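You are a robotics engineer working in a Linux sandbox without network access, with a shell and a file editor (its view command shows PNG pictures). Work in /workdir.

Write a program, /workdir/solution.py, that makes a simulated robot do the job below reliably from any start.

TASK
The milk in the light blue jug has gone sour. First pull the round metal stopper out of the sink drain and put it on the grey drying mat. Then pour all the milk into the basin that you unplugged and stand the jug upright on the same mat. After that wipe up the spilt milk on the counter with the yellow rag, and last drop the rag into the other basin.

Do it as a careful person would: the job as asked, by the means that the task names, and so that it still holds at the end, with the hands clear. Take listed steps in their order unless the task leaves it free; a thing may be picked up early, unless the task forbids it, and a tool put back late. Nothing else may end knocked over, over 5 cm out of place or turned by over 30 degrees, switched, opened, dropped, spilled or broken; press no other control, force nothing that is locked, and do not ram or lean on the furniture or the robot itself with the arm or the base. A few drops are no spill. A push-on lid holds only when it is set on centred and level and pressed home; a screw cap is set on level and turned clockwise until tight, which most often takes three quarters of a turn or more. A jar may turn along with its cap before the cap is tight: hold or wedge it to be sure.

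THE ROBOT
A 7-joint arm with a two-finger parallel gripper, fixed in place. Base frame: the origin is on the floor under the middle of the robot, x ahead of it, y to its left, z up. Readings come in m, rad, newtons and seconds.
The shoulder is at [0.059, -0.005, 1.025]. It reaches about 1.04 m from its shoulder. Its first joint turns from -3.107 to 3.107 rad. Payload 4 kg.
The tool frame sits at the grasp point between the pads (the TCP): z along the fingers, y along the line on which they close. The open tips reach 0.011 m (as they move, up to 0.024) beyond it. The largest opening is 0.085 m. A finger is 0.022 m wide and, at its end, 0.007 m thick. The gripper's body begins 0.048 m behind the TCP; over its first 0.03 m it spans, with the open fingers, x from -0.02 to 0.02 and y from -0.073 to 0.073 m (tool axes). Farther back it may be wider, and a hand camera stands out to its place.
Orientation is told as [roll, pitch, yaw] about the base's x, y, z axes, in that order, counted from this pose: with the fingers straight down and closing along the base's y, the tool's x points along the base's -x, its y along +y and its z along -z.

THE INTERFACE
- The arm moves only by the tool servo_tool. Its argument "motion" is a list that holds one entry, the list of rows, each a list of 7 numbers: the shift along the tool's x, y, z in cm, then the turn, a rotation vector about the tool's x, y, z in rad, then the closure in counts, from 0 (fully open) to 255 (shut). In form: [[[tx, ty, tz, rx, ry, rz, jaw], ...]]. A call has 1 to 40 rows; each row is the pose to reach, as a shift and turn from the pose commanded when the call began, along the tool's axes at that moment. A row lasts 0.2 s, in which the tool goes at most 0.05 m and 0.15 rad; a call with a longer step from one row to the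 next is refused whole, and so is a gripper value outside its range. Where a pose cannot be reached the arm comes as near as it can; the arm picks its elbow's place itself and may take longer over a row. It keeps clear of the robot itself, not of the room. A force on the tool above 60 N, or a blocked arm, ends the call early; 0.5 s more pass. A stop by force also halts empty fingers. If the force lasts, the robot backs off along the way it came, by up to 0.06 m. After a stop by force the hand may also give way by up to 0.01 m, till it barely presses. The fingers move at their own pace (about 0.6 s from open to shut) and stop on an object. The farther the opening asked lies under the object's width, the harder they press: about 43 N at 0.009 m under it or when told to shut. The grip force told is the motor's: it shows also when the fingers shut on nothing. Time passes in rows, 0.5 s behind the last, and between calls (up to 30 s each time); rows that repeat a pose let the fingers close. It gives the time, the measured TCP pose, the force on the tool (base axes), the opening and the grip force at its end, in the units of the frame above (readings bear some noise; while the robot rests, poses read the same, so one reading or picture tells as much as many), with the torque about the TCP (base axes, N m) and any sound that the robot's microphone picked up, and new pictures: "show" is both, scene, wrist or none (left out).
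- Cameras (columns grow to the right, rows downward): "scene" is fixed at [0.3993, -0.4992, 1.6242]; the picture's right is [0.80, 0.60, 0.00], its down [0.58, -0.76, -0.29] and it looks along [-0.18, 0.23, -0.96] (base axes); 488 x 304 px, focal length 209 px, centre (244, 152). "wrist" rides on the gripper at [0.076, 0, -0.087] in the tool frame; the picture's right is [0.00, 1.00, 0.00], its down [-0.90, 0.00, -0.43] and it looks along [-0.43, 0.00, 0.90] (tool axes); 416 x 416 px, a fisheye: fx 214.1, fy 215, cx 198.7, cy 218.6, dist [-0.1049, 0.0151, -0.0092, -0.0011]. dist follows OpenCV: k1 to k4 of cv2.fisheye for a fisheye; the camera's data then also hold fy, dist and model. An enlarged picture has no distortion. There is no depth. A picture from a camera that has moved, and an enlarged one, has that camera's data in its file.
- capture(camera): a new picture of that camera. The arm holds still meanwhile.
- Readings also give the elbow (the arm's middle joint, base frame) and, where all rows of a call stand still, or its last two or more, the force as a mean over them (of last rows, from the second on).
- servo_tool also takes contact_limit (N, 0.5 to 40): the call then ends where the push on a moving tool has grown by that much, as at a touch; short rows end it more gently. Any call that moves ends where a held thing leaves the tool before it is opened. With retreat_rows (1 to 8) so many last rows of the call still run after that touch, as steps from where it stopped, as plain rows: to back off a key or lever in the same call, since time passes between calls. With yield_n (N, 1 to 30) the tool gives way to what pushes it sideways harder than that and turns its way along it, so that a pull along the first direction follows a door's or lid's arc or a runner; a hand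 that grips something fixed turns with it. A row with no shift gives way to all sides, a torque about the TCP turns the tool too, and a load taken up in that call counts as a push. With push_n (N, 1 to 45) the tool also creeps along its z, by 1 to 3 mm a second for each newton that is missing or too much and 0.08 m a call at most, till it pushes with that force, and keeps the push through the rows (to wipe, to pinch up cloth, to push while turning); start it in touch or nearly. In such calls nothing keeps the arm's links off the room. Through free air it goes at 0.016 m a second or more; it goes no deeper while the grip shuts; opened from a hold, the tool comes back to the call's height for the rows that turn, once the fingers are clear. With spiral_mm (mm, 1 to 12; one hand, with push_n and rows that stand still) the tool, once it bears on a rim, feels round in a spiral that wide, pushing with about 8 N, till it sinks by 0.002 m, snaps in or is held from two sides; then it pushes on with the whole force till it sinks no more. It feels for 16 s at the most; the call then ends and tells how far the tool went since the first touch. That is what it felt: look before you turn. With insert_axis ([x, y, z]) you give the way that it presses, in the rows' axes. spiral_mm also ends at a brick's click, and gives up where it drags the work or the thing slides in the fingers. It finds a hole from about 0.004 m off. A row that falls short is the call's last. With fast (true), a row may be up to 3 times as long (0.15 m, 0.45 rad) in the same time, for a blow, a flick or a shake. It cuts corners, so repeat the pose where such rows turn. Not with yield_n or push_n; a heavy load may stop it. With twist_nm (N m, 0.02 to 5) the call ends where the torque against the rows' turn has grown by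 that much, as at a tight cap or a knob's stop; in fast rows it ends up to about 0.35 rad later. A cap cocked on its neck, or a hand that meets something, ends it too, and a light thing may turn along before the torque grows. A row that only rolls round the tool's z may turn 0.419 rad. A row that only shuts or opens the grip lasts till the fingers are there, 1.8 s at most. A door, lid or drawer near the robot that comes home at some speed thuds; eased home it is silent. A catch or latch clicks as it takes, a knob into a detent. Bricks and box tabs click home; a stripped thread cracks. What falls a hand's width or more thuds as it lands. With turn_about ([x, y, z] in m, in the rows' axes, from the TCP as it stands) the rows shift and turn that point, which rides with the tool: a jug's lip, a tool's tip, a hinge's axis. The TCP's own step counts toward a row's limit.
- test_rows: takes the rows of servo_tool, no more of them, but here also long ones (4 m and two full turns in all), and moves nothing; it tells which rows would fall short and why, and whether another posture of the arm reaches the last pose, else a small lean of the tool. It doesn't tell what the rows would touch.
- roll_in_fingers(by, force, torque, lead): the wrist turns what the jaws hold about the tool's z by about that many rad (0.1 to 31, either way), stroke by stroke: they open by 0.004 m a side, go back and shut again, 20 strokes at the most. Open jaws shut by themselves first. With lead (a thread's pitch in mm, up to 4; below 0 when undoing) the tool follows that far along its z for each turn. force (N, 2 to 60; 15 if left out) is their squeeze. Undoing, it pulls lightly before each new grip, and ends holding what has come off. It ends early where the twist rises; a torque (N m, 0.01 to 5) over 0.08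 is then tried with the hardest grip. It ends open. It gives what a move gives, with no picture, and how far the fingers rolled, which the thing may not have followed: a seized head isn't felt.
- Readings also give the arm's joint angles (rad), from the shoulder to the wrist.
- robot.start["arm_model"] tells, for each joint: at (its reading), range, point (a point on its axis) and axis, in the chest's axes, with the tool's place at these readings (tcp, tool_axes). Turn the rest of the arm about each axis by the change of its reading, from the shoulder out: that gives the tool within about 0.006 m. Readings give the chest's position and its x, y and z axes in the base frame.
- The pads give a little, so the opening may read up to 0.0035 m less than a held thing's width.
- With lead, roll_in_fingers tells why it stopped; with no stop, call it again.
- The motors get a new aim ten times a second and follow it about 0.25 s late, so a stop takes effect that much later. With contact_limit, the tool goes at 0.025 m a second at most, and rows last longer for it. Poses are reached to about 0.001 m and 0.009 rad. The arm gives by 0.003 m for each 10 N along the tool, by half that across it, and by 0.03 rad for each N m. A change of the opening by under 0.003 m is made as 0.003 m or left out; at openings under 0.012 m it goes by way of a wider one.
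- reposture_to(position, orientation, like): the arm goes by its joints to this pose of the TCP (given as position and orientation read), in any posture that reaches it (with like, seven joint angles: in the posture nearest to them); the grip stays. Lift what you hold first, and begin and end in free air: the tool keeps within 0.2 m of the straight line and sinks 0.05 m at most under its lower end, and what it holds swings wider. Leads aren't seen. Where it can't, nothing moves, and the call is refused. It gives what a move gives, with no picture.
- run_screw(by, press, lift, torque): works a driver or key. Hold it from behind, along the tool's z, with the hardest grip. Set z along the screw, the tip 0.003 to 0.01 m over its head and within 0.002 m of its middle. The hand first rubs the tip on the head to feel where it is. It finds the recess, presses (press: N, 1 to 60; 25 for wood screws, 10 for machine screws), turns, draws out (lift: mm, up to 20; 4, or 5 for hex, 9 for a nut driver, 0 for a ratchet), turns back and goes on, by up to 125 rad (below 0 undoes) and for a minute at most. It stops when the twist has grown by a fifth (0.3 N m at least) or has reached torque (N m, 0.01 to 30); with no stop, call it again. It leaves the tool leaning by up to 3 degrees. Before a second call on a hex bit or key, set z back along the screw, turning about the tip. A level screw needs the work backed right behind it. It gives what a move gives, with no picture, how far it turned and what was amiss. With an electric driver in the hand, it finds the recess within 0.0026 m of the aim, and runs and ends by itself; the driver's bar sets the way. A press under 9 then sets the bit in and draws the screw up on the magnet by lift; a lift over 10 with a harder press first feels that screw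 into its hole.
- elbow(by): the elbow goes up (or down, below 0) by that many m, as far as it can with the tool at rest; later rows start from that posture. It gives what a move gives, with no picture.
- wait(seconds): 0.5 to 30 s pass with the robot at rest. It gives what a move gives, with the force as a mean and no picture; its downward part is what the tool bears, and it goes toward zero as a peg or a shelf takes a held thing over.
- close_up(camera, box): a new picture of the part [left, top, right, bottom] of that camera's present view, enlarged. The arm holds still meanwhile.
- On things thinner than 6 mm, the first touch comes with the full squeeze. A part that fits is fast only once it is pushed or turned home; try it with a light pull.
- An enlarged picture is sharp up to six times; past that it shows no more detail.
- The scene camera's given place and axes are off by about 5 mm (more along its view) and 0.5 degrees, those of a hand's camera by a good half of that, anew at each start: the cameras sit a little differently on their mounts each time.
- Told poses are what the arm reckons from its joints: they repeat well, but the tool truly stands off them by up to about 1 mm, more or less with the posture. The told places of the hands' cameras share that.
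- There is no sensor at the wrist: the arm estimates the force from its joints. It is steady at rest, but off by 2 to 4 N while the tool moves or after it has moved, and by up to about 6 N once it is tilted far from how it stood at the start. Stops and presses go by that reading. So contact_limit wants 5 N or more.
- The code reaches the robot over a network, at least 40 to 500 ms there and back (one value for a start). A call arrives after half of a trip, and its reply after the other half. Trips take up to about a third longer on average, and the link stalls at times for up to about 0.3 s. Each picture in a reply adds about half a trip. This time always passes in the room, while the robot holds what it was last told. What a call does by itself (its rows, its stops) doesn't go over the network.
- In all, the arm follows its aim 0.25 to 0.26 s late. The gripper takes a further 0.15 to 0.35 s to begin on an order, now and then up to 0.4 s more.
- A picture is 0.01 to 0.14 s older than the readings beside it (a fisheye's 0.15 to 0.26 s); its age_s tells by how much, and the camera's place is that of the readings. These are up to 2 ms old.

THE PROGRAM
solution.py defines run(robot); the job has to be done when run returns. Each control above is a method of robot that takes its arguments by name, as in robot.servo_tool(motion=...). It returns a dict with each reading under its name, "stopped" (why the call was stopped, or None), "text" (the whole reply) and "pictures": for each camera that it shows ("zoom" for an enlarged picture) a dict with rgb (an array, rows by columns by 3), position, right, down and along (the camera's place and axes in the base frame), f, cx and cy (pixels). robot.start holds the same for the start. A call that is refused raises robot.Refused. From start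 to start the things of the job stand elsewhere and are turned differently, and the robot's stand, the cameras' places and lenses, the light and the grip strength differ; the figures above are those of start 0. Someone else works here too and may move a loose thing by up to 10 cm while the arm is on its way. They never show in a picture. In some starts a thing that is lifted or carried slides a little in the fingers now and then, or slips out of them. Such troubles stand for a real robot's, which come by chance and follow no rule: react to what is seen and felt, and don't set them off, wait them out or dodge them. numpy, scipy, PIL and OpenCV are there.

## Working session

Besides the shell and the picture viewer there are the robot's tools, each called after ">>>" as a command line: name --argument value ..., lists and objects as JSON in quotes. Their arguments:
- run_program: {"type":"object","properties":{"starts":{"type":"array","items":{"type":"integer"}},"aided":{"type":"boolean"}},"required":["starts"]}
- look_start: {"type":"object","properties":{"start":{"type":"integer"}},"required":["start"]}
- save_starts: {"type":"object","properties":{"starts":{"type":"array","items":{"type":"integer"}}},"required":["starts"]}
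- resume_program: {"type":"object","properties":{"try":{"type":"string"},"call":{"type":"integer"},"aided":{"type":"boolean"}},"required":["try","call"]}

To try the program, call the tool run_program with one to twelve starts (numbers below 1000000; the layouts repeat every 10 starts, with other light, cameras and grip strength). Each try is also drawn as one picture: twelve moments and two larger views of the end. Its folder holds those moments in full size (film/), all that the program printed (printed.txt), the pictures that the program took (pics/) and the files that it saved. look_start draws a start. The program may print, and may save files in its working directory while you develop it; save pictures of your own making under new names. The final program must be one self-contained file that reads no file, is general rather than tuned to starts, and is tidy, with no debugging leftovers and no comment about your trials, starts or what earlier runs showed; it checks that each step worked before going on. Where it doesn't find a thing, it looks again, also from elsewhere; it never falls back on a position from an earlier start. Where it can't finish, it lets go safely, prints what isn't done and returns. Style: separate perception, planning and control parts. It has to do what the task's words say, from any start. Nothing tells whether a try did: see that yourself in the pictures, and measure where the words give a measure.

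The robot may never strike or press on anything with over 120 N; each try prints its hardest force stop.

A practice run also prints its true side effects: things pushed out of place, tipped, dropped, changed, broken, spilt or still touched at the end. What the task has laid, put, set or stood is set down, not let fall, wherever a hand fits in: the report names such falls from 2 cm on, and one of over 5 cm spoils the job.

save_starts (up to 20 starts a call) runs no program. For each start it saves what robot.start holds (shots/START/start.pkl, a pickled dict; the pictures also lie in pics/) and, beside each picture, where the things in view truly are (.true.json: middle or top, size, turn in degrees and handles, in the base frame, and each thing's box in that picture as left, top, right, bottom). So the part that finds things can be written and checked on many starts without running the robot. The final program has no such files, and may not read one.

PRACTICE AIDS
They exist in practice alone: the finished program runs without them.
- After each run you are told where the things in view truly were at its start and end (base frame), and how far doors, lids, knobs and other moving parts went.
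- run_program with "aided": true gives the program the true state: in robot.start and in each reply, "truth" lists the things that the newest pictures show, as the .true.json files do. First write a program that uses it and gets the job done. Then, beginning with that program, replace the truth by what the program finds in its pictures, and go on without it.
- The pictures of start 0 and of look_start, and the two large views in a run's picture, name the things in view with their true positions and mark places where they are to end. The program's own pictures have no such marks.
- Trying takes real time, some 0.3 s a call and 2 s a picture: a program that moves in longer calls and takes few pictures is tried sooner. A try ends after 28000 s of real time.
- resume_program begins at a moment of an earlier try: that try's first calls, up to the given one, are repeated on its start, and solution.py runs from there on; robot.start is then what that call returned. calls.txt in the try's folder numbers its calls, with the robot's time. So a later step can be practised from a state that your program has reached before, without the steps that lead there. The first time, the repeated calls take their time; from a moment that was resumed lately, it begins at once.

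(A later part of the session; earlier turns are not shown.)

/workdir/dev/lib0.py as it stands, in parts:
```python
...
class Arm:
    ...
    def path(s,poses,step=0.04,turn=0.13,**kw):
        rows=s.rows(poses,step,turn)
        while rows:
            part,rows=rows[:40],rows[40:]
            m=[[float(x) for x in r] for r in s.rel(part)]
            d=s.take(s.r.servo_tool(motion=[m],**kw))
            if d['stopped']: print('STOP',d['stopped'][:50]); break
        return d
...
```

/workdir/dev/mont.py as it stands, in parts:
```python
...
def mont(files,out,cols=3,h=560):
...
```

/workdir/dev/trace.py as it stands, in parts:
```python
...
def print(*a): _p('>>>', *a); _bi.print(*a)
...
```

```bash
cd /workdir; for r in 52 59 56; do awk '/# take_jug/,/# locate_jug/' runs/023_start$r/log.txt | grep "jugfit\|grip\|contact" | cut -c1-130; echo; done; sed -n 1,16p solution.py; grep -n -B3 -A2 "^# -----" solution.py | head -60
```

```text
  jugfit [0.5419 0.114  0.9154] yaw -155.8 tilt 0.0 q 0.93 err [ 1.2 -0.   0.4] yaw 0.2 truetilt 0
  jugfit [0.5431 0.1128 0.9141] yaw -156.6 tilt 0.0 q 0.82 err [ 0.6  1.5 -0.9] yaw -0.6 truetilt 0
    mv {'contact_limit': 8} [0.4699, 0.0876, 0.9772] F [-1.1, 0.5, -2.4] w 0.0244 q [1.06, 0.6, 0.31, 1.88, 0.88, 1.25, -2.4] 
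    grip 255  [0.474, 0.0904, 0.977] F [1.7, 1.0, -0.6] w 0.0108 g 36.2 
  jugfit [0.5476 0.1063 0.9234] yaw -155.6 tilt 3.0 q 0.89 err [-2.5  7.8 -0.6] yaw 0.4 truetilt 2
  jugfit [ 0.407  -0.4613  0.9663] yaw 144.2 tilt 0.2 q 0.78 err [-3.3  1.1 -0.7] yaw 0.2 truetilt 1
  jugfit [ 0.4082 -0.4632  0.9682] yaw 144.3 tilt 0.2 q 0.80 err [-4.   1.6 -0.8] yaw 0.3 truetilt 1
  jugfit [ 0.7408 -0.1535  0.9713] yaw -133.6 tilt 3.5 q 0.92 err [-3.3  8.3 -0.7] yaw 0.4 truetilt 1
    mv {'contact_limit': 6} [0.6803, -0.1988, 0.9818] F [0.8, -0.6, 1.7] w 0.0108 q [0.2, 0.56, 0.39, 1.94, 2.13, 0.41, -2.68] 
    grip 180  [0.68, -0.1989, 0.9816] F [-0.3, -0.7, -1.4] w 0.0249 g 0.0 

  jugfit [0.2236 0.4129 0.9172] yaw -81.7 tilt 0.0 q 0.88 err [1.2 1.1 2.2] yaw -0.7 truetilt 0
  jugfit [0.2259 0.4152 0.9148] yaw -83.1 tilt 0.0 q 0.87 err [-0.8  3.8 -0.2] yaw -2.1 truetilt 0
    mv {'contact_limit': 8} [0.2293, 0.3389, 0.9769] F [-1.6, -3.2, 3.8] w 0.0252 q [1.21, 0.58, -0.92, 2.27, 1.33, 1.6, -2.79] 
    grip 255  [0.2281, 0.3424, 0.9754] F [0.8, -0.8, 2.4] w 0.0108 g 26.7 
  jugfit [0.2321 0.4165 0.9255] yaw -80.3 tilt 2.3 q 0.82 err [-1.3  8.2 -0.5] yaw 0.7 truetilt 2
  jugfit [ 0.516  -0.1244  0.97  ] yaw -178.9 tilt 1.4 q 0.78 err [-4.   1.7  1. ] yaw 0.1 truetilt 3
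  jugfit [ 0.5166 -0.1237  0.9709] yaw -178.9 tilt 1.3 q 0.81 err [-4.5  1.   0.9] yaw 0.1 truetilt 2
  jugfit [0.5922 0.2764 0.9748] yaw -100.2 tilt 0.1 q 0.90 err [-2.6  4.7  0.8] yaw 0.8 truetilt 2
    mv {'contact_limit': 6} [0.566, 0.2053, 0.9819] F [0.5, -2.2, 1.1] w 0.0108 q [0.65, 0.42, -0.14, 2.15, 1.82, 0.8, -2.48] 
    grip 180  [0.5657, 0.2054, 0.9811] F [0.2, -3.3, 1.5] w 0.0247 g 0.1 

  jugfit [0.3936 0.1871 0.9153] yaw -130.9 tilt 0.0 q 0.92 err [ 0.6 -0.4  0.3] yaw 0.1 truetilt 0
  jugfit [0.3945 0.187  0.9147] yaw -132.3 tilt 0.0 q 0.88 err [ 0.   0.4 -0.3] yaw -1.3 truetilt 0
    mv {'contact_limit': 8} [0.3384, 0.1338, 0.9778] F [-0.8, 1.0, 2.1] w 0.0248 q [1.2, 0.4, -0.19, 2.28, 0.99, 1.35, -2.74] 
    grip 255  [0.3409, 0.1371, 0.9781] F [-0.1, -0.3, 1.7] w 0.0108 g 40.7 
  jugfit [0.3929 0.1856 0.9265] yaw -131.5 tilt 1.0 q 0.88 err [0.7 0.2 0.5] yaw -0.5 truetilt 2
  jugfit [ 0.3324 -0.3889  0.9566] yaw 132.3 tilt 13.1 q 0.75 err [  0.7 -10.1  11.6] yaw 0.3 truetilt 14
  jugfit [ 0.3375 -0.3905  0.965 ] yaw 143.1 tilt 1.6 q 0.64 err [-6.2  4.7 -0. ] yaw 2.1 truetilt 3
  jugfit [ 0.6181 -0.2008  0.9757] yaw -148.2 tilt 3.7 q 0.94 err [ 3.3 -2.4  4.7] yaw -1.2 truetilt 4
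    mv {'contact_limit': 6} [0.564, -0.2413, 0.9911] F [-1.1, -0.7, 3.7] w 0.0108 q [-0.32, 0.59, -0.15, 2.42, 2.65, 1.26, -3.03] 
    grip 180  [0.5638, -0.2414, 0.9907] F [-0.4, -0.4, 2.8] w 0.0248 g 0.1 

"""Unplug the sink, pour the sour milk away, wipe the counter and drop the rag in the other basin.

The file has three parts. Perception finds the things in wrist-camera pictures, planning turns
what was found into tool poses, and control moves the arm and checks every step.
Lengths are in metres and angles in radians, in the robot's base frame.
"""
import contextlib
import itertools
import math
from collections import namedtuple
from math import radians

import cv2
import numpy as np
from scipy import ndimage, optimize, spatial
from scipy.spatial.transform import Rotation
96-    return Pose(np.asarray(point, float), turn(UP * yaw))
97-
98-
99:# --------------------------------------------------------------------------------------------------
100-# Perception
101:# --------------------------------------------------------------------------------------------------
102-
103-class Camera:
--
700-    return level((0.006, 0.012, 0.018, 0.024), 0.02) > 0.4 * level((0.04,), 0.112)
701-
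702-
703:# --------------------------------------------------------------------------------------------------
704-# Planning
705:# --------------------------------------------------------------------------------------------------
706-
707-WRIST_LENGTH = 0.31  # from the wrist's centre to the grasp point
--
993-        return Pose(at_height(point, self.counter - 0.045), hand_axes(self.inward, radians(72)))
994-
995-
996:# --------------------------------------------------------------------------------------------------
997-# Control
998:# --------------------------------------------------------------------------------------------------
999-
1000-OPEN, ROUND_KNOB, ROUND_WALL, ROUND_HANDLE, SHUT = 0, 110, 150, 180, 255  # closures of the fingers
```

>>> run_program --starts '[60,61,62,63,64,65,66,67,68,69]'

```text
start 60: the program ran to its end; ended at 428 s after 207 calls; force stops 0; side effects: none; picture: runs/024_start60/film.png
truly, at the start (base frame, m): sink stopper middle [0.38, -0.493, 0.742], turned -45.0 degrees; drying mat middle [0.763, -0.092, 0.917], turned -46.0 degrees; milk jug middle [0.502, 0.153, 0.975], turned 9.0 degrees; washing-up sink middle [0.38, -0.493, 0.811], turned -45.0 degrees; yellow rag middle [0.176, -0.566, 0.915], its own corners [[0.098, -0.528, 0.884], [0.207, -0.639, 0.881], [0.253, -0.602, 0.896], [0.145, -0.49, 0.894]], 47% lying open; disposer sink middle [0.101, -0.772, 0.824], turned -45.0 degrees; loofah scrubber middle [0.259, -0.646, 0.938]
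truly, at the end (base frame, m): sink stopper middle [0.537, -0.089, 0.935], turned -13.0 degrees; drying mat middle [0.763, -0.092, 0.917], turned -46.0 degrees; milk jug middle [0.626, -0.193, 0.979], turned -151.0 degrees; washing-up sink middle [0.38, -0.493, 0.811], turned -45.0 degrees; yellow rag middle [0.091, -0.664, 0.76], its own corners [[0.074, -0.711, 0.748], [0.154, -0.666, 0.748], [0.106, -0.608, 0.748], [0.059, -0.634, 0.749]], 44% lying open; disposer sink middle [0.101, -0.772, 0.824], turned -45.0 degrees; loofah scrubber middle [0.259, -0.646, 0.938]
truly, parts that move: faucet lever turns from 0 (shut) to 28 (open) degrees: -0 at the start, -0 to -0 on the way, -0 at the end; faucet spout turns from -45 (shut) to 45 (open) degrees: 33 at the start, 33 to 33 on the way, 33 at the end; range front right burner dial turns from 0 (shut) to 240 (open) degrees: 0 at the start, 0 to 0 on the way, 0 at the end; range back right burner dial turns from 0 (shut) to 240 (open) degrees: 0 at the start, 0 to 0 on the way, 0 at the end; disposer plate turns from 0 (shut) to 360 (open) degrees: 0 at the start, 0 to 0 on the way, 0 at the end; narrow drawer slides from 0 (shut) to 420 (open) mm: 0 at the start, 0 to 0 on the way, 0 at the end; faucet mixer turns from -40 (shut) to 40 (open) degrees: 30 at the start, 30 to 30 on the way, 30 at the end
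All steps are done.

start 61: the program ran to its end; ended at 403 s after 193 calls; force stops 0; side effects: none; picture: runs/024_start61/film.png
truly, at the start (base frame, m): sink stopper middle [0.617, 0.12, 0.742], turned 0.0 degrees; drying mat middle [0.646, 0.615, 0.917], turned -1.0 degrees; milk jug middle [0.239, 0.554, 0.975], turned 0.0 degrees; washing-up sink middle [0.617, 0.12, 0.811], turned 0.0 degrees; yellow rag middle [0.524, -0.076, 0.915], its own corners [[0.443, -0.104, 0.884], [0.598, -0.106, 0.881], [0.604, -0.047, 0.896], [0.448, -0.044, 0.894]], 47% lying open; disposer sink middle [0.617, -0.275, 0.824], turned 0.0 degrees; loofah scrubber middle [0.64, -0.074, 0.938]
truly, at the end (base frame, m): sink stopper middle [0.479, 0.461, 0.935], turned 8.0 degrees; drying mat middle [0.646, 0.615, 0.917], turned -1.0 degrees; milk jug middle [0.617, 0.436, 0.979], turned -98.0 degrees; washing-up sink middle [0.617, 0.12, 0.811], turned 0.0 degrees; yellow rag middle [0.532, -0.193, 0.759], its own corners [[0.56, -0.24, 0.748], [0.566, -0.131, 0.748], [0.503, -0.158, 0.748], [0.494, -0.207, 0.75]], 47% lying open; disposer sink middle [0.617, -0.275, 0.824], turned 0.0 degrees; loofah scrubber middle [0.64, -0.074, 0.938]; faucet lever middle [0.833, -0.075, 1.063], turned to -0.0 degrees (shut 0.0, open 28.0); faucet spout middle [0.824, -0.085, 1.008], turned to 33.0 degrees (shut -45.0, open 45.0)
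truly, parts that move: faucet lever turns from 0 (shut) to 28 (open) degrees: -0 at the start, -0 to -0 on the way, -0 at the end; faucet spout turns from -45 (shut) to 45 (open) degrees: 33 at the start, 33 to 33 on the way, 33 at the end; faucet mixer turns from -40 (shut) to 40 (open) degrees: 30 at the start, 30 to 30 on the way, 30 at the end; first sink cabinet door turns from 0 (shut) to 90 (open) degrees: 0 at the start, 0 to 0 on the way, 0 at the end; narrow drawer slides from 0 (shut) to 420 (open) mm: 0 at the start, 0 to 0 on the way, 0 at the end; disposer plate turns from 0 (shut) to 360 (open) degrees: 0 at the start, 0 to 0 on the way, 0 at the end
All steps are done.

start 62: the program ran to its end; ended at 443 s after 196 calls; force stops 0; side effects: none; picture: runs/024_start62/film.png
truly, at the start (base frame, m): sink stopper middle [0.451, -0.493, 0.742], turned -45.0 degrees; drying mat middle [0.867, -0.059, 0.917], turned -46.0 degrees; milk jug middle [0.549, 0.107, 0.975], turned -52.0 degrees; washing-up sink middle [0.451, -0.493, 0.811], turned -45.0 degrees; yellow rag middle [0.246, -0.566, 0.915], its own corners [[0.169, -0.528, 0.884], [0.278, -0.639, 0.881], [0.324, -0.602, 0.896], [0.215, -0.49, 0.894]], 47% lying open; disposer sink middle [0.171, -0.772, 0.824], turned -45.0 degrees
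truly, at the end (base frame, m): sink stopper middle [0.638, -0.059, 0.935], turned -19.0 degrees; drying mat middle [0.867, -0.059, 0.917], turned -46.0 degrees; milk jug middle [0.736, -0.167, 0.979], turned -134.0 degrees; washing-up sink middle [0.451, -0.493, 0.811], turned -45.0 degrees; yellow rag middle [0.164, -0.652, 0.757], its own corners [[0.13, -0.716, 0.748], [0.209, -0.688, 0.748], [0.134, -0.597, 0.748], [0.135, -0.628, 0.748]], 44% lying open; disposer sink middle [0.171, -0.772, 0.824], turned -45.0 degrees; loofah scrubber middle [0.33, -0.646, 0.938]
truly, parts that move: range front right burner dial turns from 0 (shut) to 240 (open) degrees: 0 at the start, 0 to 0 on the way, 0 at the end; faucet spout turns from -45 (shut) to 45 (open) degrees: 33 at the start, 33 to 33 on the way, 33 at the end; faucet lever turns from 0 (shut) to 28 (open) degrees: -0 at the start, -0 to -0 on the way, -0 at the end; faucet mixer turns from -40 (shut) to 40 (open) degrees: 30 at the start, 30 to 30 on the way, 30 at the end; disposer plate turns from 0 (shut) to 360 (open) degrees: 0 at the start, 0 to 0 on the way, 0 at the end; narrow drawer slides from 0 (shut) to 420 (open) mm: 0 at the start, 0 to 0 on the way, 0 at the end
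All steps are done.

start 63: the program ran to its end; ended at 380 s after 193 calls; force stops 0; side effects: none; picture: runs/024_start63/film.png
truly, at the start (base frame, m): sink stopper middle [0.717, 0.02, 0.742], turned 0.0 degrees; drying mat middle [0.705, 0.581, 0.917], turned -1.0 degrees; milk jug middle [0.312, 0.562, 0.975], turned 1.0 degrees; washing-up sink middle [0.717, 0.02, 0.811], turned 0.0 degrees; yellow rag middle [0.624, -0.176, 0.915], its own corners [[0.543, -0.204, 0.884], [0.698, -0.206, 0.881], [0.704, -0.147, 0.896], [0.548, -0.144, 0.894]], 47% lying open; disposer sink middle [0.717, -0.375, 0.824], turned 0.0 degrees
truly, at the end (base frame, m): sink stopper middle [0.538, 0.428, 0.935], turned 18.0 degrees; drying mat middle [0.705, 0.581, 0.917], turned -1.0 degrees; milk jug middle [0.682, 0.415, 0.979], turned -88.0 degrees; washing-up sink middle [0.717, 0.02, 0.811], turned 0.0 degrees; yellow rag middle [0.633, -0.295, 0.758], its own corners [[0.662, -0.357, 0.748], [0.673, -0.23, 0.749], [0.609, -0.253, 0.748], [0.592, -0.305, 0.748]], 50% lying open; disposer sink middle [0.717, -0.375, 0.824], turned 0.0 degrees; loofah scrubber middle [0.74, -0.174, 0.938]
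truly, parts that move: faucet spout turns from -45 (shut) to 45 (open) degrees: 33 at the start, 33 to 33 on the way, 33 at the end; faucet lever turns from 0 (shut) to 28 (open) degrees: -0 at the start, -0 to -0 on the way, -0 at the end; faucet mixer turns from -40 (shut) to 40 (open) degrees: 30 at the start, 30 to 30 on the way, 30 at the end; disposer plate turns from 0 (shut) to 360 (open) degrees: 0 at the start, 0 to 0 on the way, 0 at the end; narrow drawer slides from 0 (shut) to 420 (open) mm: 0 at the start, 0 to 0 on the way, 0 at the end; range front right burner dial turns from 0 (shut) to 240 (open) degrees: 0 at the start, 0 to 0 on the way, 0 at the end; hand soap pump slides from 0 (shut) to 13 (open) mm: -0 at the start, -0 to -0 on the way, -0 at the end
All steps are done.

start 64: the program ran to its end; ended at 405 s after 195 calls; force stops 0; side effects: none; picture: runs/024_start64/film.png
truly, at the start (base frame, m): sink stopper middle [0.451, -0.422, 0.742], turned -45.0 degrees; drying mat middle [0.858, -0.129, 0.917], turned -46.0 degrees; milk jug middle [0.52, 0.197, 0.975], turned 170.0 degrees; washing-up sink middle [0.451, -0.422, 0.811], turned -45.0 degrees; yellow rag middle [0.246, -0.495, 0.915], its own corners [[0.169, -0.457, 0.884], [0.278, -0.569, 0.881], [0.324, -0.531, 0.896], [0.215, -0.419, 0.894]], 47% lying open; disposer sink middle [0.171, -0.701, 0.824], turned -45.0 degrees; loofah scrubber middle [0.33, -0.575, 0.938]
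truly, at the end (base frame, m): sink stopper middle [0.63, -0.123, 0.935], turned -22.0 degrees; drying mat middle [0.858, -0.129, 0.917], turned -46.0 degrees; milk jug middle [0.727, -0.233, 0.979], turned -134.0 degrees; washing-up sink middle [0.451, -0.422, 0.811], turned -45.0 degrees; yellow rag middle [0.173, -0.588, 0.759], its own corners [[0.182, -0.649, 0.748], [0.236, -0.58, 0.75], [0.167, -0.522, 0.748], [0.12, -0.569, 0.752]], 45% lying open; disposer sink middle [0.171, -0.701, 0.824], turned -45.0 degrees; loofah scrubber middle [0.33, -0.575, 0.938]
truly, parts that move: faucet lever turns from 0 (shut) to 28 (open) degrees: -0 at the start, -0 to -0 on the way, -0 at the end; faucet spout turns from -45 (shut) to 45 (open) degrees: 33 at the start, 33 to 33 on the way, 33 at the end; disposer plate turns from 0 (shut) to 360 (open) degrees: 0 at the start, 0 to 0 on the way, 0 at the end; narrow drawer slides from 0 (shut) to 420 (open) mm: 0 at the start, 0 to 0 on the way, 0 at the end; faucet mixer turns from -40 (shut) to 40 (open) degrees: 30 at the start, 30 to 30 on the way, 30 at the end; range front right burner dial turns from 0 (shut) to 240 (open) degrees: 0 at the start, 0 to 0 on the way, 0 at the end
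All steps are done.

start 65: the program ran to its end; ended at 373 s after 192 calls; force stops 0; side effects: none; picture: runs/024_start65/film.png
truly, at the start (base frame, m): sink stopper middle [0.617, 0.22, 0.742], turned 0.0 degrees; drying mat middle [0.699, 0.715, 0.917], turned -1.0 degrees; milk jug middle [0.224, 0.686, 0.975], turned -141.0 degrees; washing-up sink middle [0.617, 0.22, 0.811], turned 0.0 degrees; yellow rag middle [0.524, 0.024, 0.915], its own corners [[0.443, -0.004, 0.884], [0.598, -0.006, 0.881], [0.604, 0.053, 0.896], [0.448, 0.056, 0.894]], 47% lying open; disposer sink middle [0.617, -0.175, 0.824], turned 0.0 degrees
truly, at the end (base frame, m): sink stopper middle [0.533, 0.552, 0.935], turned -1.0 degrees; drying mat middle [0.699, 0.715, 0.917], turned -1.0 degrees; milk jug middle [0.682, 0.544, 0.979], turned -88.0 degrees; washing-up sink middle [0.617, 0.22, 0.811], turned 0.0 degrees; yellow rag middle [0.531, -0.094, 0.757], its own corners [[0.483, -0.078, 0.748], [0.498, -0.138, 0.75], [0.559, -0.165, 0.748], [0.596, -0.07, 0.748]], 44% lying open; disposer sink middle [0.617, -0.175, 0.824], turned 0.0 degrees; loofah scrubber middle [0.64, 0.026, 0.938]; faucet lever middle [0.833, 0.025, 1.063], turned to -0.0 degrees (shut 0.0, open 28.0); faucet spout middle [0.824, 0.015, 1.008], turned to 33.0 degrees (shut -45.0, open 45.0)
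truly, parts that move: faucet lever turns from 0 (shut) to 28 (open) degrees: -0 at the start, -0 to -0 on the way, -0 at the end; faucet spout turns from -45 (shut) to 45 (open) degrees: 33 at the start, 33 to 33 on the way, 33 at the end; faucet mixer turns from -40 (shut) to 40 (open) degrees: 30 at the start, 30 to 30 on the way, 30 at the end; hand soap pump slides from 0 (shut) to 13 (open) mm: -0 at the start, -0 to -0 on the way, -0 at the end; narrow drawer slides from 0 (shut) to 420 (open) mm: 0 at the start, 0 to 0 on the way, 0 at the end; disposer plate turns from 0 (shut) to 360 (open) degrees: 0 at the start, 0 to 0 on the way, 0 at the end
All steps are done.

start 66: the program ran to its end; ended at 485 s after 239 calls; force stops 0; side effects: none; picture: runs/024_start66/film.png
truly, at the start (base frame, m): sink stopper middle [0.38, -0.422, 0.742], turned -45.0 degrees; drying mat middle [0.762, -0.104, 0.917], turned -46.0 degrees; milk jug middle [0.405, 0.192, 0.975], turned 47.0 degrees; washing-up sink middle [0.38, -0.422, 0.811], turned -45.0 degrees; yellow rag middle [0.176, -0.495, 0.915], its own corners [[0.098, -0.457, 0.884], [0.207, -0.569, 0.881], [0.253, -0.531, 0.896], [0.145, -0.419, 0.894]], 47% lying open; disposer sink middle [0.101, -0.701, 0.824], turned -45.0 degrees
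truly, at the end (base frame, m): sink stopper middle [0.533, -0.094, 0.935], turned -13.0 degrees; drying mat middle [0.762, -0.104, 0.917], turned -46.0 degrees; milk jug middle [0.623, -0.211, 0.979], turned -144.0 degrees; washing-up sink middle [0.38, -0.422, 0.811], turned -45.0 degrees; yellow rag middle [0.098, -0.59, 0.76], its own corners [[0.087, -0.63, 0.747], [0.158, -0.584, 0.748], [0.087, -0.532, 0.748], [0.056, -0.579, 0.749]], 43% lying open; disposer sink middle [0.101, -0.701, 0.824], turned -45.0 degrees; loofah scrubber middle [0.259, -0.576, 0.938]; faucet lever middle [0.395, -0.712, 1.063], turned to -0.0 degrees (shut 0.0, open 28.0)
truly, parts that move: faucet lever turns from 0 (shut) to 28 (open) degrees: -0 at the start, -0 to -0 on the way, -0 at the end; faucet spout turns from -45 (shut) to 45 (open) degrees: 33 at the start, 33 to 33 on the way, 33 at the end; faucet mixer turns from -40 (shut) to 40 (open) degrees: 30 at the start, 30 to 30 on the way, 30 at the end; range front right burner dial turns from 0 (shut) to 240 (open) degrees: 0 at the start, 0 to 0 on the way, 0 at the end; disposer plate turns from 0 (shut) to 360 (open) degrees: 0 at the start, 0 to 0 on the way, 0 at the end; narrow drawer slides from 0 (shut) to 420 (open) mm: 0 at the start, 0 to 0 on the way, 0 at the end
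Setback: stopped in row 6: the held thing left the tool; the commanded pose is now the measured one
All steps are done.

start 67: the program ran to its end; ended at 369 s after 184 calls; force stops 0; side effects: none; picture: runs/024_start67/film.png
truly, at the start (base frame, m): sink stopper middle [0.617, -0.08, 0.742], turned 0.0 degrees; drying mat middle [0.605, 0.498, 0.917], turned -1.0 degrees; milk jug middle [0.225, 0.475, 0.975], turned -71.0 degrees; washing-up sink middle [0.617, -0.08, 0.811], turned 0.0 degrees; yellow rag middle [0.524, -0.276, 0.915], its own corners [[0.443, -0.304, 0.884], [0.598, -0.306, 0.881], [0.604, -0.247, 0.896], [0.448, -0.244, 0.894]], 47% lying open; disposer sink middle [0.617, -0.475, 0.824], turned 0.0 degrees
truly, at the end (base frame, m): sink stopper middle [0.434, 0.339, 0.935], turned 29.0 degrees; drying mat middle [0.605, 0.498, 0.917], turned -1.0 degrees; milk jug middle [0.572, 0.329, 0.979], turned -107.0 degrees; washing-up sink middle [0.617, -0.08, 0.811], turned 0.0 degrees; yellow rag middle [0.532, -0.397, 0.756], its own corners [[0.543, -0.442, 0.75], [0.568, -0.34, 0.75], [0.512, -0.354, 0.748], [0.496, -0.429, 0.749]], 48% lying open; disposer sink middle [0.617, -0.475, 0.824], turned 0.0 degrees; loofah scrubber middle [0.64, -0.274, 0.938]
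truly, parts that move: faucet lever turns from 0 (shut) to 28 (open) degrees: -0 at the start, -0 to -0 on the way, -0 at the end; faucet spout turns from -45 (shut) to 45 (open) degrees: 33 at the start, 33 to 33 on the way, 33 at the end; faucet mixer turns from -40 (shut) to 40 (open) degrees: 30 at the start, 30 to 30 on the way, 30 at the end; disposer plate turns from 0 (shut) to 360 (open) degrees: 0 at the start, 0 to 0 on the way, 0 at the end; narrow drawer slides from 0 (shut) to 420 (open) mm: 0 at the start, 0 to 0 on the way, 0 at the end; hand soap pump slides from 0 (shut) to 13 (open) mm: -0 at the start, -0 to -0 on the way, -0 at the end
All steps are done.

start 68: the program ran to its end; ended at 398 s after 205 calls; force stops 0; side effects: none; picture: runs/024_start68/film.png
truly, at the start (base frame, m): sink stopper middle [0.617, 0.12, 0.742], turned 0.0 degrees; drying mat middle [0.605, 0.663, 0.917], turned -1.0 degrees; milk jug middle [0.276, 0.624, 0.975], turned 112.0 degrees; washing-up sink middle [0.617, 0.12, 0.811], turned 0.0 degrees; yellow rag middle [0.524, -0.076, 0.915], its own corners [[0.443, -0.104, 0.884], [0.598, -0.106, 0.881], [0.604, -0.047, 0.896], [0.448, -0.044, 0.894]], 47% lying open; disposer sink middle [0.617, -0.275, 0.824], turned 0.0 degrees
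truly, at the end (base frame, m): sink stopper middle [0.444, 0.502, 0.935], turned 9.0 degrees; drying mat middle [0.605, 0.663, 0.917], turned -1.0 degrees; milk jug middle [0.586, 0.496, 0.979], turned -92.0 degrees; washing-up sink middle [0.617, 0.12, 0.811], turned 0.0 degrees; yellow rag middle [0.533, -0.189, 0.76], its own corners [[0.585, -0.232, 0.75], [0.575, -0.136, 0.748], [0.483, -0.16, 0.748], [0.502, -0.224, 0.75]], 44% lying open; disposer sink middle [0.617, -0.275, 0.824], turned 0.0 degrees; loofah scrubber middle [0.64, -0.074, 0.938]; faucet lever middle [0.833, -0.075, 1.063], turned to -0.0 degrees (shut 0.0, open 28.0); faucet spout middle [0.824, -0.085, 1.008], turned to 33.0 degrees (shut -45.0, open 45.0)
truly, parts that move: faucet lever turns from 0 (shut) to 28 (open) degrees: -0 at the start, -0 to -0 on the way, -0 at the end; faucet spout turns from -45 (shut) to 45 (open) degrees: 33 at the start, 33 to 33 on the way, 33 at the end; faucet mixer turns from -40 (shut) to 40 (open) degrees: 30 at the start, 30 to 30 on the way, 30 at the end; disposer plate turns from 0 (shut) to 360 (open) degrees: 0 at the start, 0 to 0 on the way, 0 at the end; narrow drawer slides from 0 (shut) to 420 (open) mm: 0 at the start, 0 to 0 on the way, 0 at the end; hand soap pump slides from 0 (shut) to 13 (open) mm: -0 at the start, -0 to -0 on the way, -0 at the end
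All steps are done.

start 69: the program ran to its end; ended at 421 s after 207 calls; force stops 0; side effects: none; picture: runs/024_start69/film.png
truly, at the start (base frame, m): sink stopper middle [0.567, -0.13, 0.742], turned 0.0 degrees; drying mat middle [0.555, 0.436, 0.917], turned -1.0 degrees; milk jug middle [0.215, 0.422, 0.975], turned 90.0 degrees; washing-up sink middle [0.567, -0.13, 0.811], turned 0.0 degrees; yellow rag middle [0.474, -0.326, 0.915], its own corners [[0.393, -0.354, 0.884], [0.548, -0.356, 0.881], [0.554, -0.297, 0.896], [0.398, -0.294, 0.894]], 47% lying open; disposer sink middle [0.567, -0.525, 0.824], turned 0.0 degrees
truly, at the end (base frame, m): sink stopper middle [0.452, 0.272, 0.935], turned 34.0 degrees; drying mat middle [0.555, 0.436, 0.917], turned -1.0 degrees; milk jug middle [0.592, 0.263, 0.979], turned -99.0 degrees; washing-up sink middle [0.567, -0.13, 0.811], turned 0.0 degrees; yellow rag middle [0.477, -0.442, 0.757], its own corners [[0.519, -0.495, 0.748], [0.538, -0.439, 0.749], [0.442, -0.432, 0.749], [0.416, -0.448, 0.748]], 47% lying open; disposer sink middle [0.567, -0.525, 0.824], turned 0.0 degrees; loofah scrubber middle [0.59, -0.324, 0.938]; faucet lever middle [0.783, -0.325, 1.063], turned to -0.0 degrees (shut 0.0, open 28.0)
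truly, parts that move: range front right burner dial turns from 0 (shut) to 240 (open) degrees: 0 at the start, 0 to 0 on the way, 0 at the end; faucet lever turns from 0 (shut) to 28 (open) degrees: -0 at the start, -0 to -0 on the way, -0 at the end; faucet spout turns from -45 (shut) to 45 (open) degrees: 33 at the start, 33 to 33 on the way, 33 at the end; faucet mixer turns from -40 (shut) to 40 (open) degrees: 30 at the start, 30 to 30 on the way, 30 at the end; disposer plate turns from 0 (shut) to 360 (open) degrees: 0 at the start, 0 to 0 on the way, 0 at the end; narrow drawer slides from 0 (shut) to 420 (open) mm: 0 at the start, 0 to 0 on the way, 0 at the end
All steps are done.
```

```bash
cd /workdir; ls runs | tail -12; ls runs/024_start66 runs/024_start66/film runs/024_start66/pics | head -120; cat runs/024_start66/printed.txt; cat dev/mont.py
```

```text
023_start58
023_start59
024_start60
024_start61
024_start62
024_start63
024_start64
024_start65
024_start66
024_start67
024_start68
024_start69
runs/024_start66:
calls.txt
film
film.png
pics
printed.txt
solution.py

runs/024_start66/film:
00_0s.png
01_26s.png
02_45s.png
03_82s.png
04_105s.png
05_124s.png
06_164s.png
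07_199s.png
08_262s.png
09_333s.png
10_392s.png
11_485s.png

runs/024_start66/pics:
000_scene.json
000_scene.png
000_wrist.json
000_wrist.png
007_wrist.json
007_wrist.png
011_wrist.json
011_wrist.png
014_wrist.json
014_wrist.png
018_wrist.json
018_wrist.png
022_wrist.json
022_wrist.png
025_wrist.json
025_wrist.png
029_wrist.json
029_wrist.png
037_wrist.json
037_wrist.png
042_wrist.json
042_wrist.png
048_wrist.json
048_wrist.png
052_wrist.json
052_wrist.png
065_wrist.json
065_wrist.png
069_wrist.json
069_wrist.png
084_wrist.json
084_wrist.png
089_wrist.json
089_wrist.png
093_wrist.json
093_wrist.png
103_wrist.json
103_wrist.png
107_wrist.json
107_wrist.png
119_wrist.json
119_wrist.png
122_wrist.json
122_wrist.png
132_wrist.json
132_wrist.png
136_wrist.json
136_wrist.png
139_wrist.json
139_wrist.png
147_wrist.json
147_wrist.png
150_wrist.json
150_wrist.png
158_wrist.json
158_wrist.png
161_wrist.json
161_wrist.png
170_wrist.json
170_wrist.png
176_wrist.json
176_wrist.png
179_wrist.json
179_wrist.png
182_wrist.json
182_wrist.png
185_wrist.json
185_wrist.png
188_wrist.json
188_wrist.png
192_wrist.json
192_wrist.png
195_wrist.json
195_wrist.png
198_wrist.json
198_wrist.png
201_wrist.json
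201_wrist.png
204_wrist.json
204_wrist.png
210_wrist.json
210_wrist.png
213_wrist.json
213_wrist.png
218_wrist.json
218_wrist.png
221_wrist.json
221_wrist.png
224_wrist.json
224_wrist.png
234_wrist.json
234_wrist.png
242_wrist.json
242_wrist.png
249_wrist.json
249_wrist.png
255_wrist.json
Setback: stopped in row 6: the held thing left the tool; the commanded pose is now the measured one
All steps are done.
import sys,cv2,numpy as np,pickle
def load(f):
    if f.endswith('.pkl'): return pickle.load(open(f,'rb'))['pic']['rgb'][:,:,::-1].copy()
    return cv2.imread(f)
def mont(files,out,cols=3,h=560):
    ims=[]
    for f in files:
        im=load(f) if isinstance(f,str) else f
        s=h/im.shape[0]; im=cv2.resize(im,None,fx=s,fy=s,interpolation=cv2.INTER_CUBIC if s>1 else cv2.INTER_AREA)
        if isinstance(f,str): cv2.putText(im,'/'.join(f.split('/')[1:])[-34:],(4,16),0,0.5,(0,0,255),1)
        ims.append(im[:h])
    rows=[np.hstack(ims[i:i+cols]) for i in range(0,len(ims),cols)]
    W=max(r.shape[1] for r in rows)
    cv2.imwrite(out,np.vstack([np.pad(r,((0,0),(0,W-r.shape[1]),(0,0))) for r in rows]))
if __name__=='__main__':
    mont(sys.argv[4:],sys.argv[1],int(sys.argv[2]),int(sys.argv[3]))
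```

```bash
cd /workdir; grep -n -i "left the tool" runs/024_start66/calls.txt | cut -c1-400; head -5 runs/024_start66/calls.txt | cut -c1-300; wc -l runs/024_start6*/calls.txt
```

```text
1 8.6 s reposture_to
2 13.6 s servo_tool
3 14.9 s servo_tool
4 16.1 s wait
5 16.3 s capture
  207 runs/024_start60/calls.txt
  193 runs/024_start61/calls.txt
  196 runs/024_start62/calls.txt
  193 runs/024_start63/calls.txt
  195 runs/024_start64/calls.txt
  192 runs/024_start65/calls.txt
  239 runs/024_start66/calls.txt
  183 runs/024_start67/calls.txt
  205 runs/024_start68/calls.txt
  206 runs/024_start69/calls.txt
 2009 total
```

```bash
cd /workdir; awk '{printf "%s:%s:%s  ", $1,$2,$4} NR%8==0{print ""}' runs/024_start66/calls.txt; ls runs/024_start66/pics/*.png | xargs -n1 basename | tr '\n' ' '
```

```text
1:8.6:reposture_to  2:13.6:servo_tool  3:14.9:servo_tool  4:16.1:wait  5:16.3:capture  6:19.1:servo_tool  7:20.2:wait  8:20.4:capture  
9:22.5:servo_tool  10:23.7:wait  11:23.9:capture  12:25.9:servo_tool  13:27.1:wait  14:27.3:capture  15:30.1:servo_tool  16:31.3:wait  
17:31.4:capture  18:33.5:servo_tool  19:34.6:wait  20:34.9:capture  21:37.3:servo_tool  22:38.5:wait  23:38.7:capture  24:45.0:servo_tool  
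25:46.9:reposture_to  26:48.2:servo_tool  27:51.7:servo_tool  28:52.9:wait  29:53.1:capture  30:56.3:servo_tool  31:59.8:servo_tool  32:61.0:wait  
33:61.2:capture  34:64.4:servo_tool  35:75.3:servo_tool  36:77.5:servo_tool  37:78.6:wait  38:78.8:capture  39:81.8:servo_tool  40:83.0:wait  
41:83.2:capture  42:84.4:servo_tool  43:87.2:servo_tool  44:88.1:servo_tool  45:89.9:servo_tool  46:91.9:servo_tool  47:93.4:servo_tool  48:97.4:servo_tool  
49:99.6:servo_tool  50:100.8:wait  51:100.9:capture  52:104.0:servo_tool  53:105.1:wait  54:105.3:capture  55:106.5:servo_tool  56:109.3:servo_tool  
57:110.2:servo_tool  58:111.7:servo_tool  59:113.6:servo_tool  60:117.7:servo_tool  61:119.7:servo_tool  62:121.0:servo_tool  63:122.3:servo_tool  64:124.2:servo_tool  
65:125.4:wait  66:125.5:capture  67:130.0:servo_tool  68:132.2:servo_tool  69:133.4:wait  70:133.6:capture  71:138.9:servo_tool  72:140.1:wait  
73:140.3:capture  74:141.4:servo_tool  75:143.8:servo_tool  76:145.7:servo_tool  77:151.7:servo_tool  78:153.8:servo_tool  79:155.3:servo_tool  80:157.0:servo_tool  
81:158.2:wait  82:158.4:capture  83:163.8:servo_tool  84:164.9:wait  85:165.1:capture  86:166.2:servo_tool  87:168.7:servo_tool  88:169.9:servo_tool  
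89:178.7:servo_tool  90:181.8:servo_tool  91:184.1:servo_tool  92:185.6:servo_tool  93:187.3:servo_tool  94:188.5:wait  95:188.6:capture  96:192.8:servo_tool  
97:194.0:wait  98:194.2:capture  99:195.2:servo_tool  100:197.8:servo_tool  101:199.2:servo_tool  102:201.6:servo_tool  103:203.9:servo_tool  104:205.4:servo_tool  
105:208.3:servo_tool  106:209.5:wait  107:209.7:capture  108:214.9:servo_tool  109:216.1:wait  110:216.2:capture  111:218.1:servo_tool  112:219.3:wait  
113:219.4:capture  114:220.7:servo_tool  115:224.0:servo_tool  116:224.8:servo_tool  117:226.1:servo_tool  118:227.5:servo_tool  119:228.7:wait  120:228.9:capture  
121:235.9:servo_tool  122:237.1:wait  123:237.2:capture  124:246.4:servo_tool  125:252.1:servo_tool  126:256.8:wait  127:262.4:servo_tool  128:263.6:wait  
129:263.7:capture  130:269.9:servo_tool  131:271.1:wait  132:271.3:capture  133:272.9:servo_tool  134:274.5:servo_tool  135:275.8:servo_tool  136:276.9:servo_tool  
137:279.8:servo_tool  138:283.0:servo_tool  139:284.2:wait  140:284.4:capture  141:290.1:servo_tool  142:292.4:reposture_to  143:293.5:servo_tool  144:294.7:wait  
145:294.9:capture  146:296.6:servo_tool  147:297.8:wait  148:298.0:capture  149:299.9:servo_tool  150:301.0:wait  151:301.2:capture  152:303.0:servo_tool  
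153:304.1:wait  154:304.3:capture  155:305.9:servo_tool  156:307.1:wait  157:307.3:capture  158:309.0:servo_tool  159:310.2:wait  160:310.4:capture  
161:312.1:servo_tool  162:313.3:wait  163:313.5:capture  164:315.1:servo_tool  165:316.3:wait  166:316.5:capture  167:318.2:servo_tool  168:319.4:wait  
169:319.6:capture  170:322.7:servo_tool  171:323.9:wait  172:324.0:capture  173:333.5:servo_tool  174:335.6:reposture_to  175:337.9:servo_tool  176:339.1:wait  
177:339.2:capture  178:341.2:servo_tool  179:342.4:wait  180:342.6:capture  181:350.6:servo_tool  182:352.1:servo_tool  183:353.3:wait  184:353.5:capture  
185:355.5:servo_tool  186:356.6:wait  187:356.8:capture  188:360.8:servo_tool  189:361.9:wait  190:362.1:capture  191:363.3:servo_tool  192:366.1:servo_tool  
193:371.4:servo_tool  194:373.3:servo_tool  195:374.6:servo_tool  196:381.4:servo_tool  197:383.1:servo_tool  198:384.3:wait  199:384.5:capture  200:387.0:servo_tool  
201:389.2:servo_tool  202:391.9:wait  203:400.2:servo_tool  204:403.2:servo_tool  205:404.4:wait  206:404.6:capture  207:407.2:servo_tool  208:409.3:servo_tool  
209:417.2:servo_tool  210:419.5:servo_tool  211:420.7:wait  212:420.9:capture  213:423.7:servo_tool  214:425.9:servo_tool  215:433.6:servo_tool  216:435.9:servo_tool  
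217:437.1:wait  218:437.3:capture  219:439.9:servo_tool  220:442.0:servo_tool  221:449.9:servo_tool  222:453.0:servo_tool  223:454.1:wait  224:454.3:capture  
225:455.9:servo_tool  226:457.1:wait  227:457.3:capture  228:464.4:servo_tool  229:466.6:servo_tool  230:469.5:servo_tool  231:471.7:servo_tool  232:474.4:servo_tool  
233:477.5:servo_tool  234:478.7:wait  235:478.9:capture  236:480.7:servo_tool  237:481.9:wait  238:482.1:capture  239:484.8:servo_tool  000_scene.png 000_wrist.png 007_wrist.png 011_wrist.png 014_wrist.png 018_wrist.png 022_wrist.png 025_wrist.png 029_wrist.png 037_wrist.png 042_wrist.png 048_wrist.png 052_wrist.png 065_wrist.png 069_wrist.png 084_wrist.png 089_wrist.png 093_wrist.png 103_wrist.png 107_wrist.png 119_wrist.png 122_wrist.png 132_wrist.png 136_wrist.png 139_wrist.png 147_wrist.png 150_wrist.png 158_wrist.png 161_wrist.png 170_wrist.png 176_wrist.png 179_wrist.png 182_wrist.png 185_wrist.png 188_wrist.png 192_wrist.png 195_wrist.png 198_wrist.png 201_wrist.png 204_wrist.png 210_wrist.png 213_wrist.png 218_wrist.png 221_wrist.png 224_wrist.png 234_wrist.png 242_wrist.png 249_wrist.png 255_wrist.png 262_wrist.png 265_wrist.png 274_wrist.png 277_wrist.png 
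```

View /workdir/runs/024_start66/film.png

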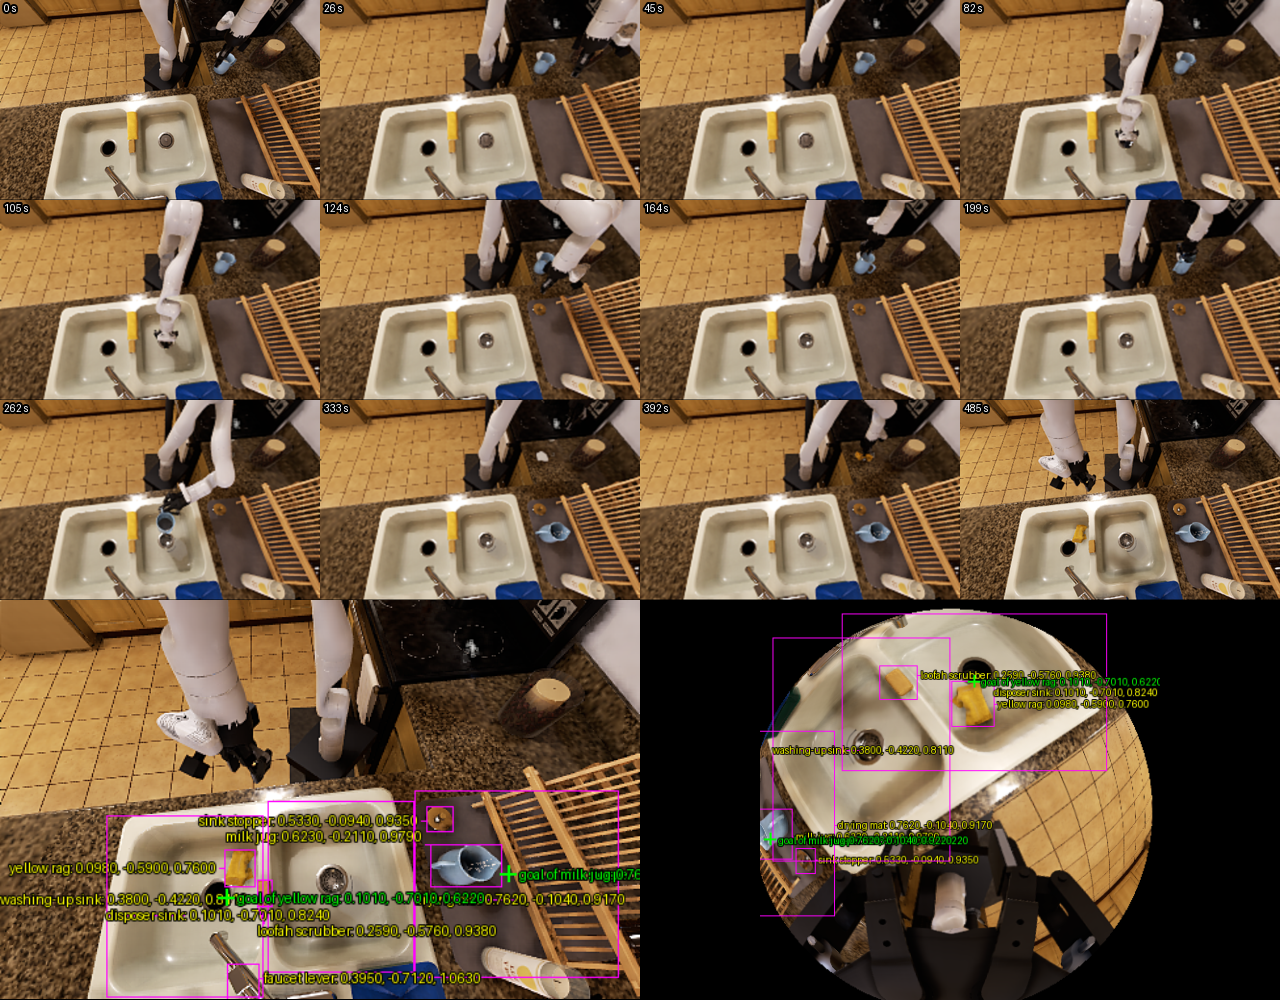

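```bash
cd /workdir; python3 - <<'E'
import sys; sys.path.insert(0,'dev')
from mont import mont
import cv2,glob
d='runs/024_start66/'
print(cv2.imread(d+'film/11_485s.png').shape)
fs=[d+'pics/%s_wrist.png'%k for k in ['052','065','069','089','093','103','107','119','122','132','136','139','147','150','158','161']]
mont(fs,'v/a.png',4,400)
E
```

```text
(400, 640, 3)
```

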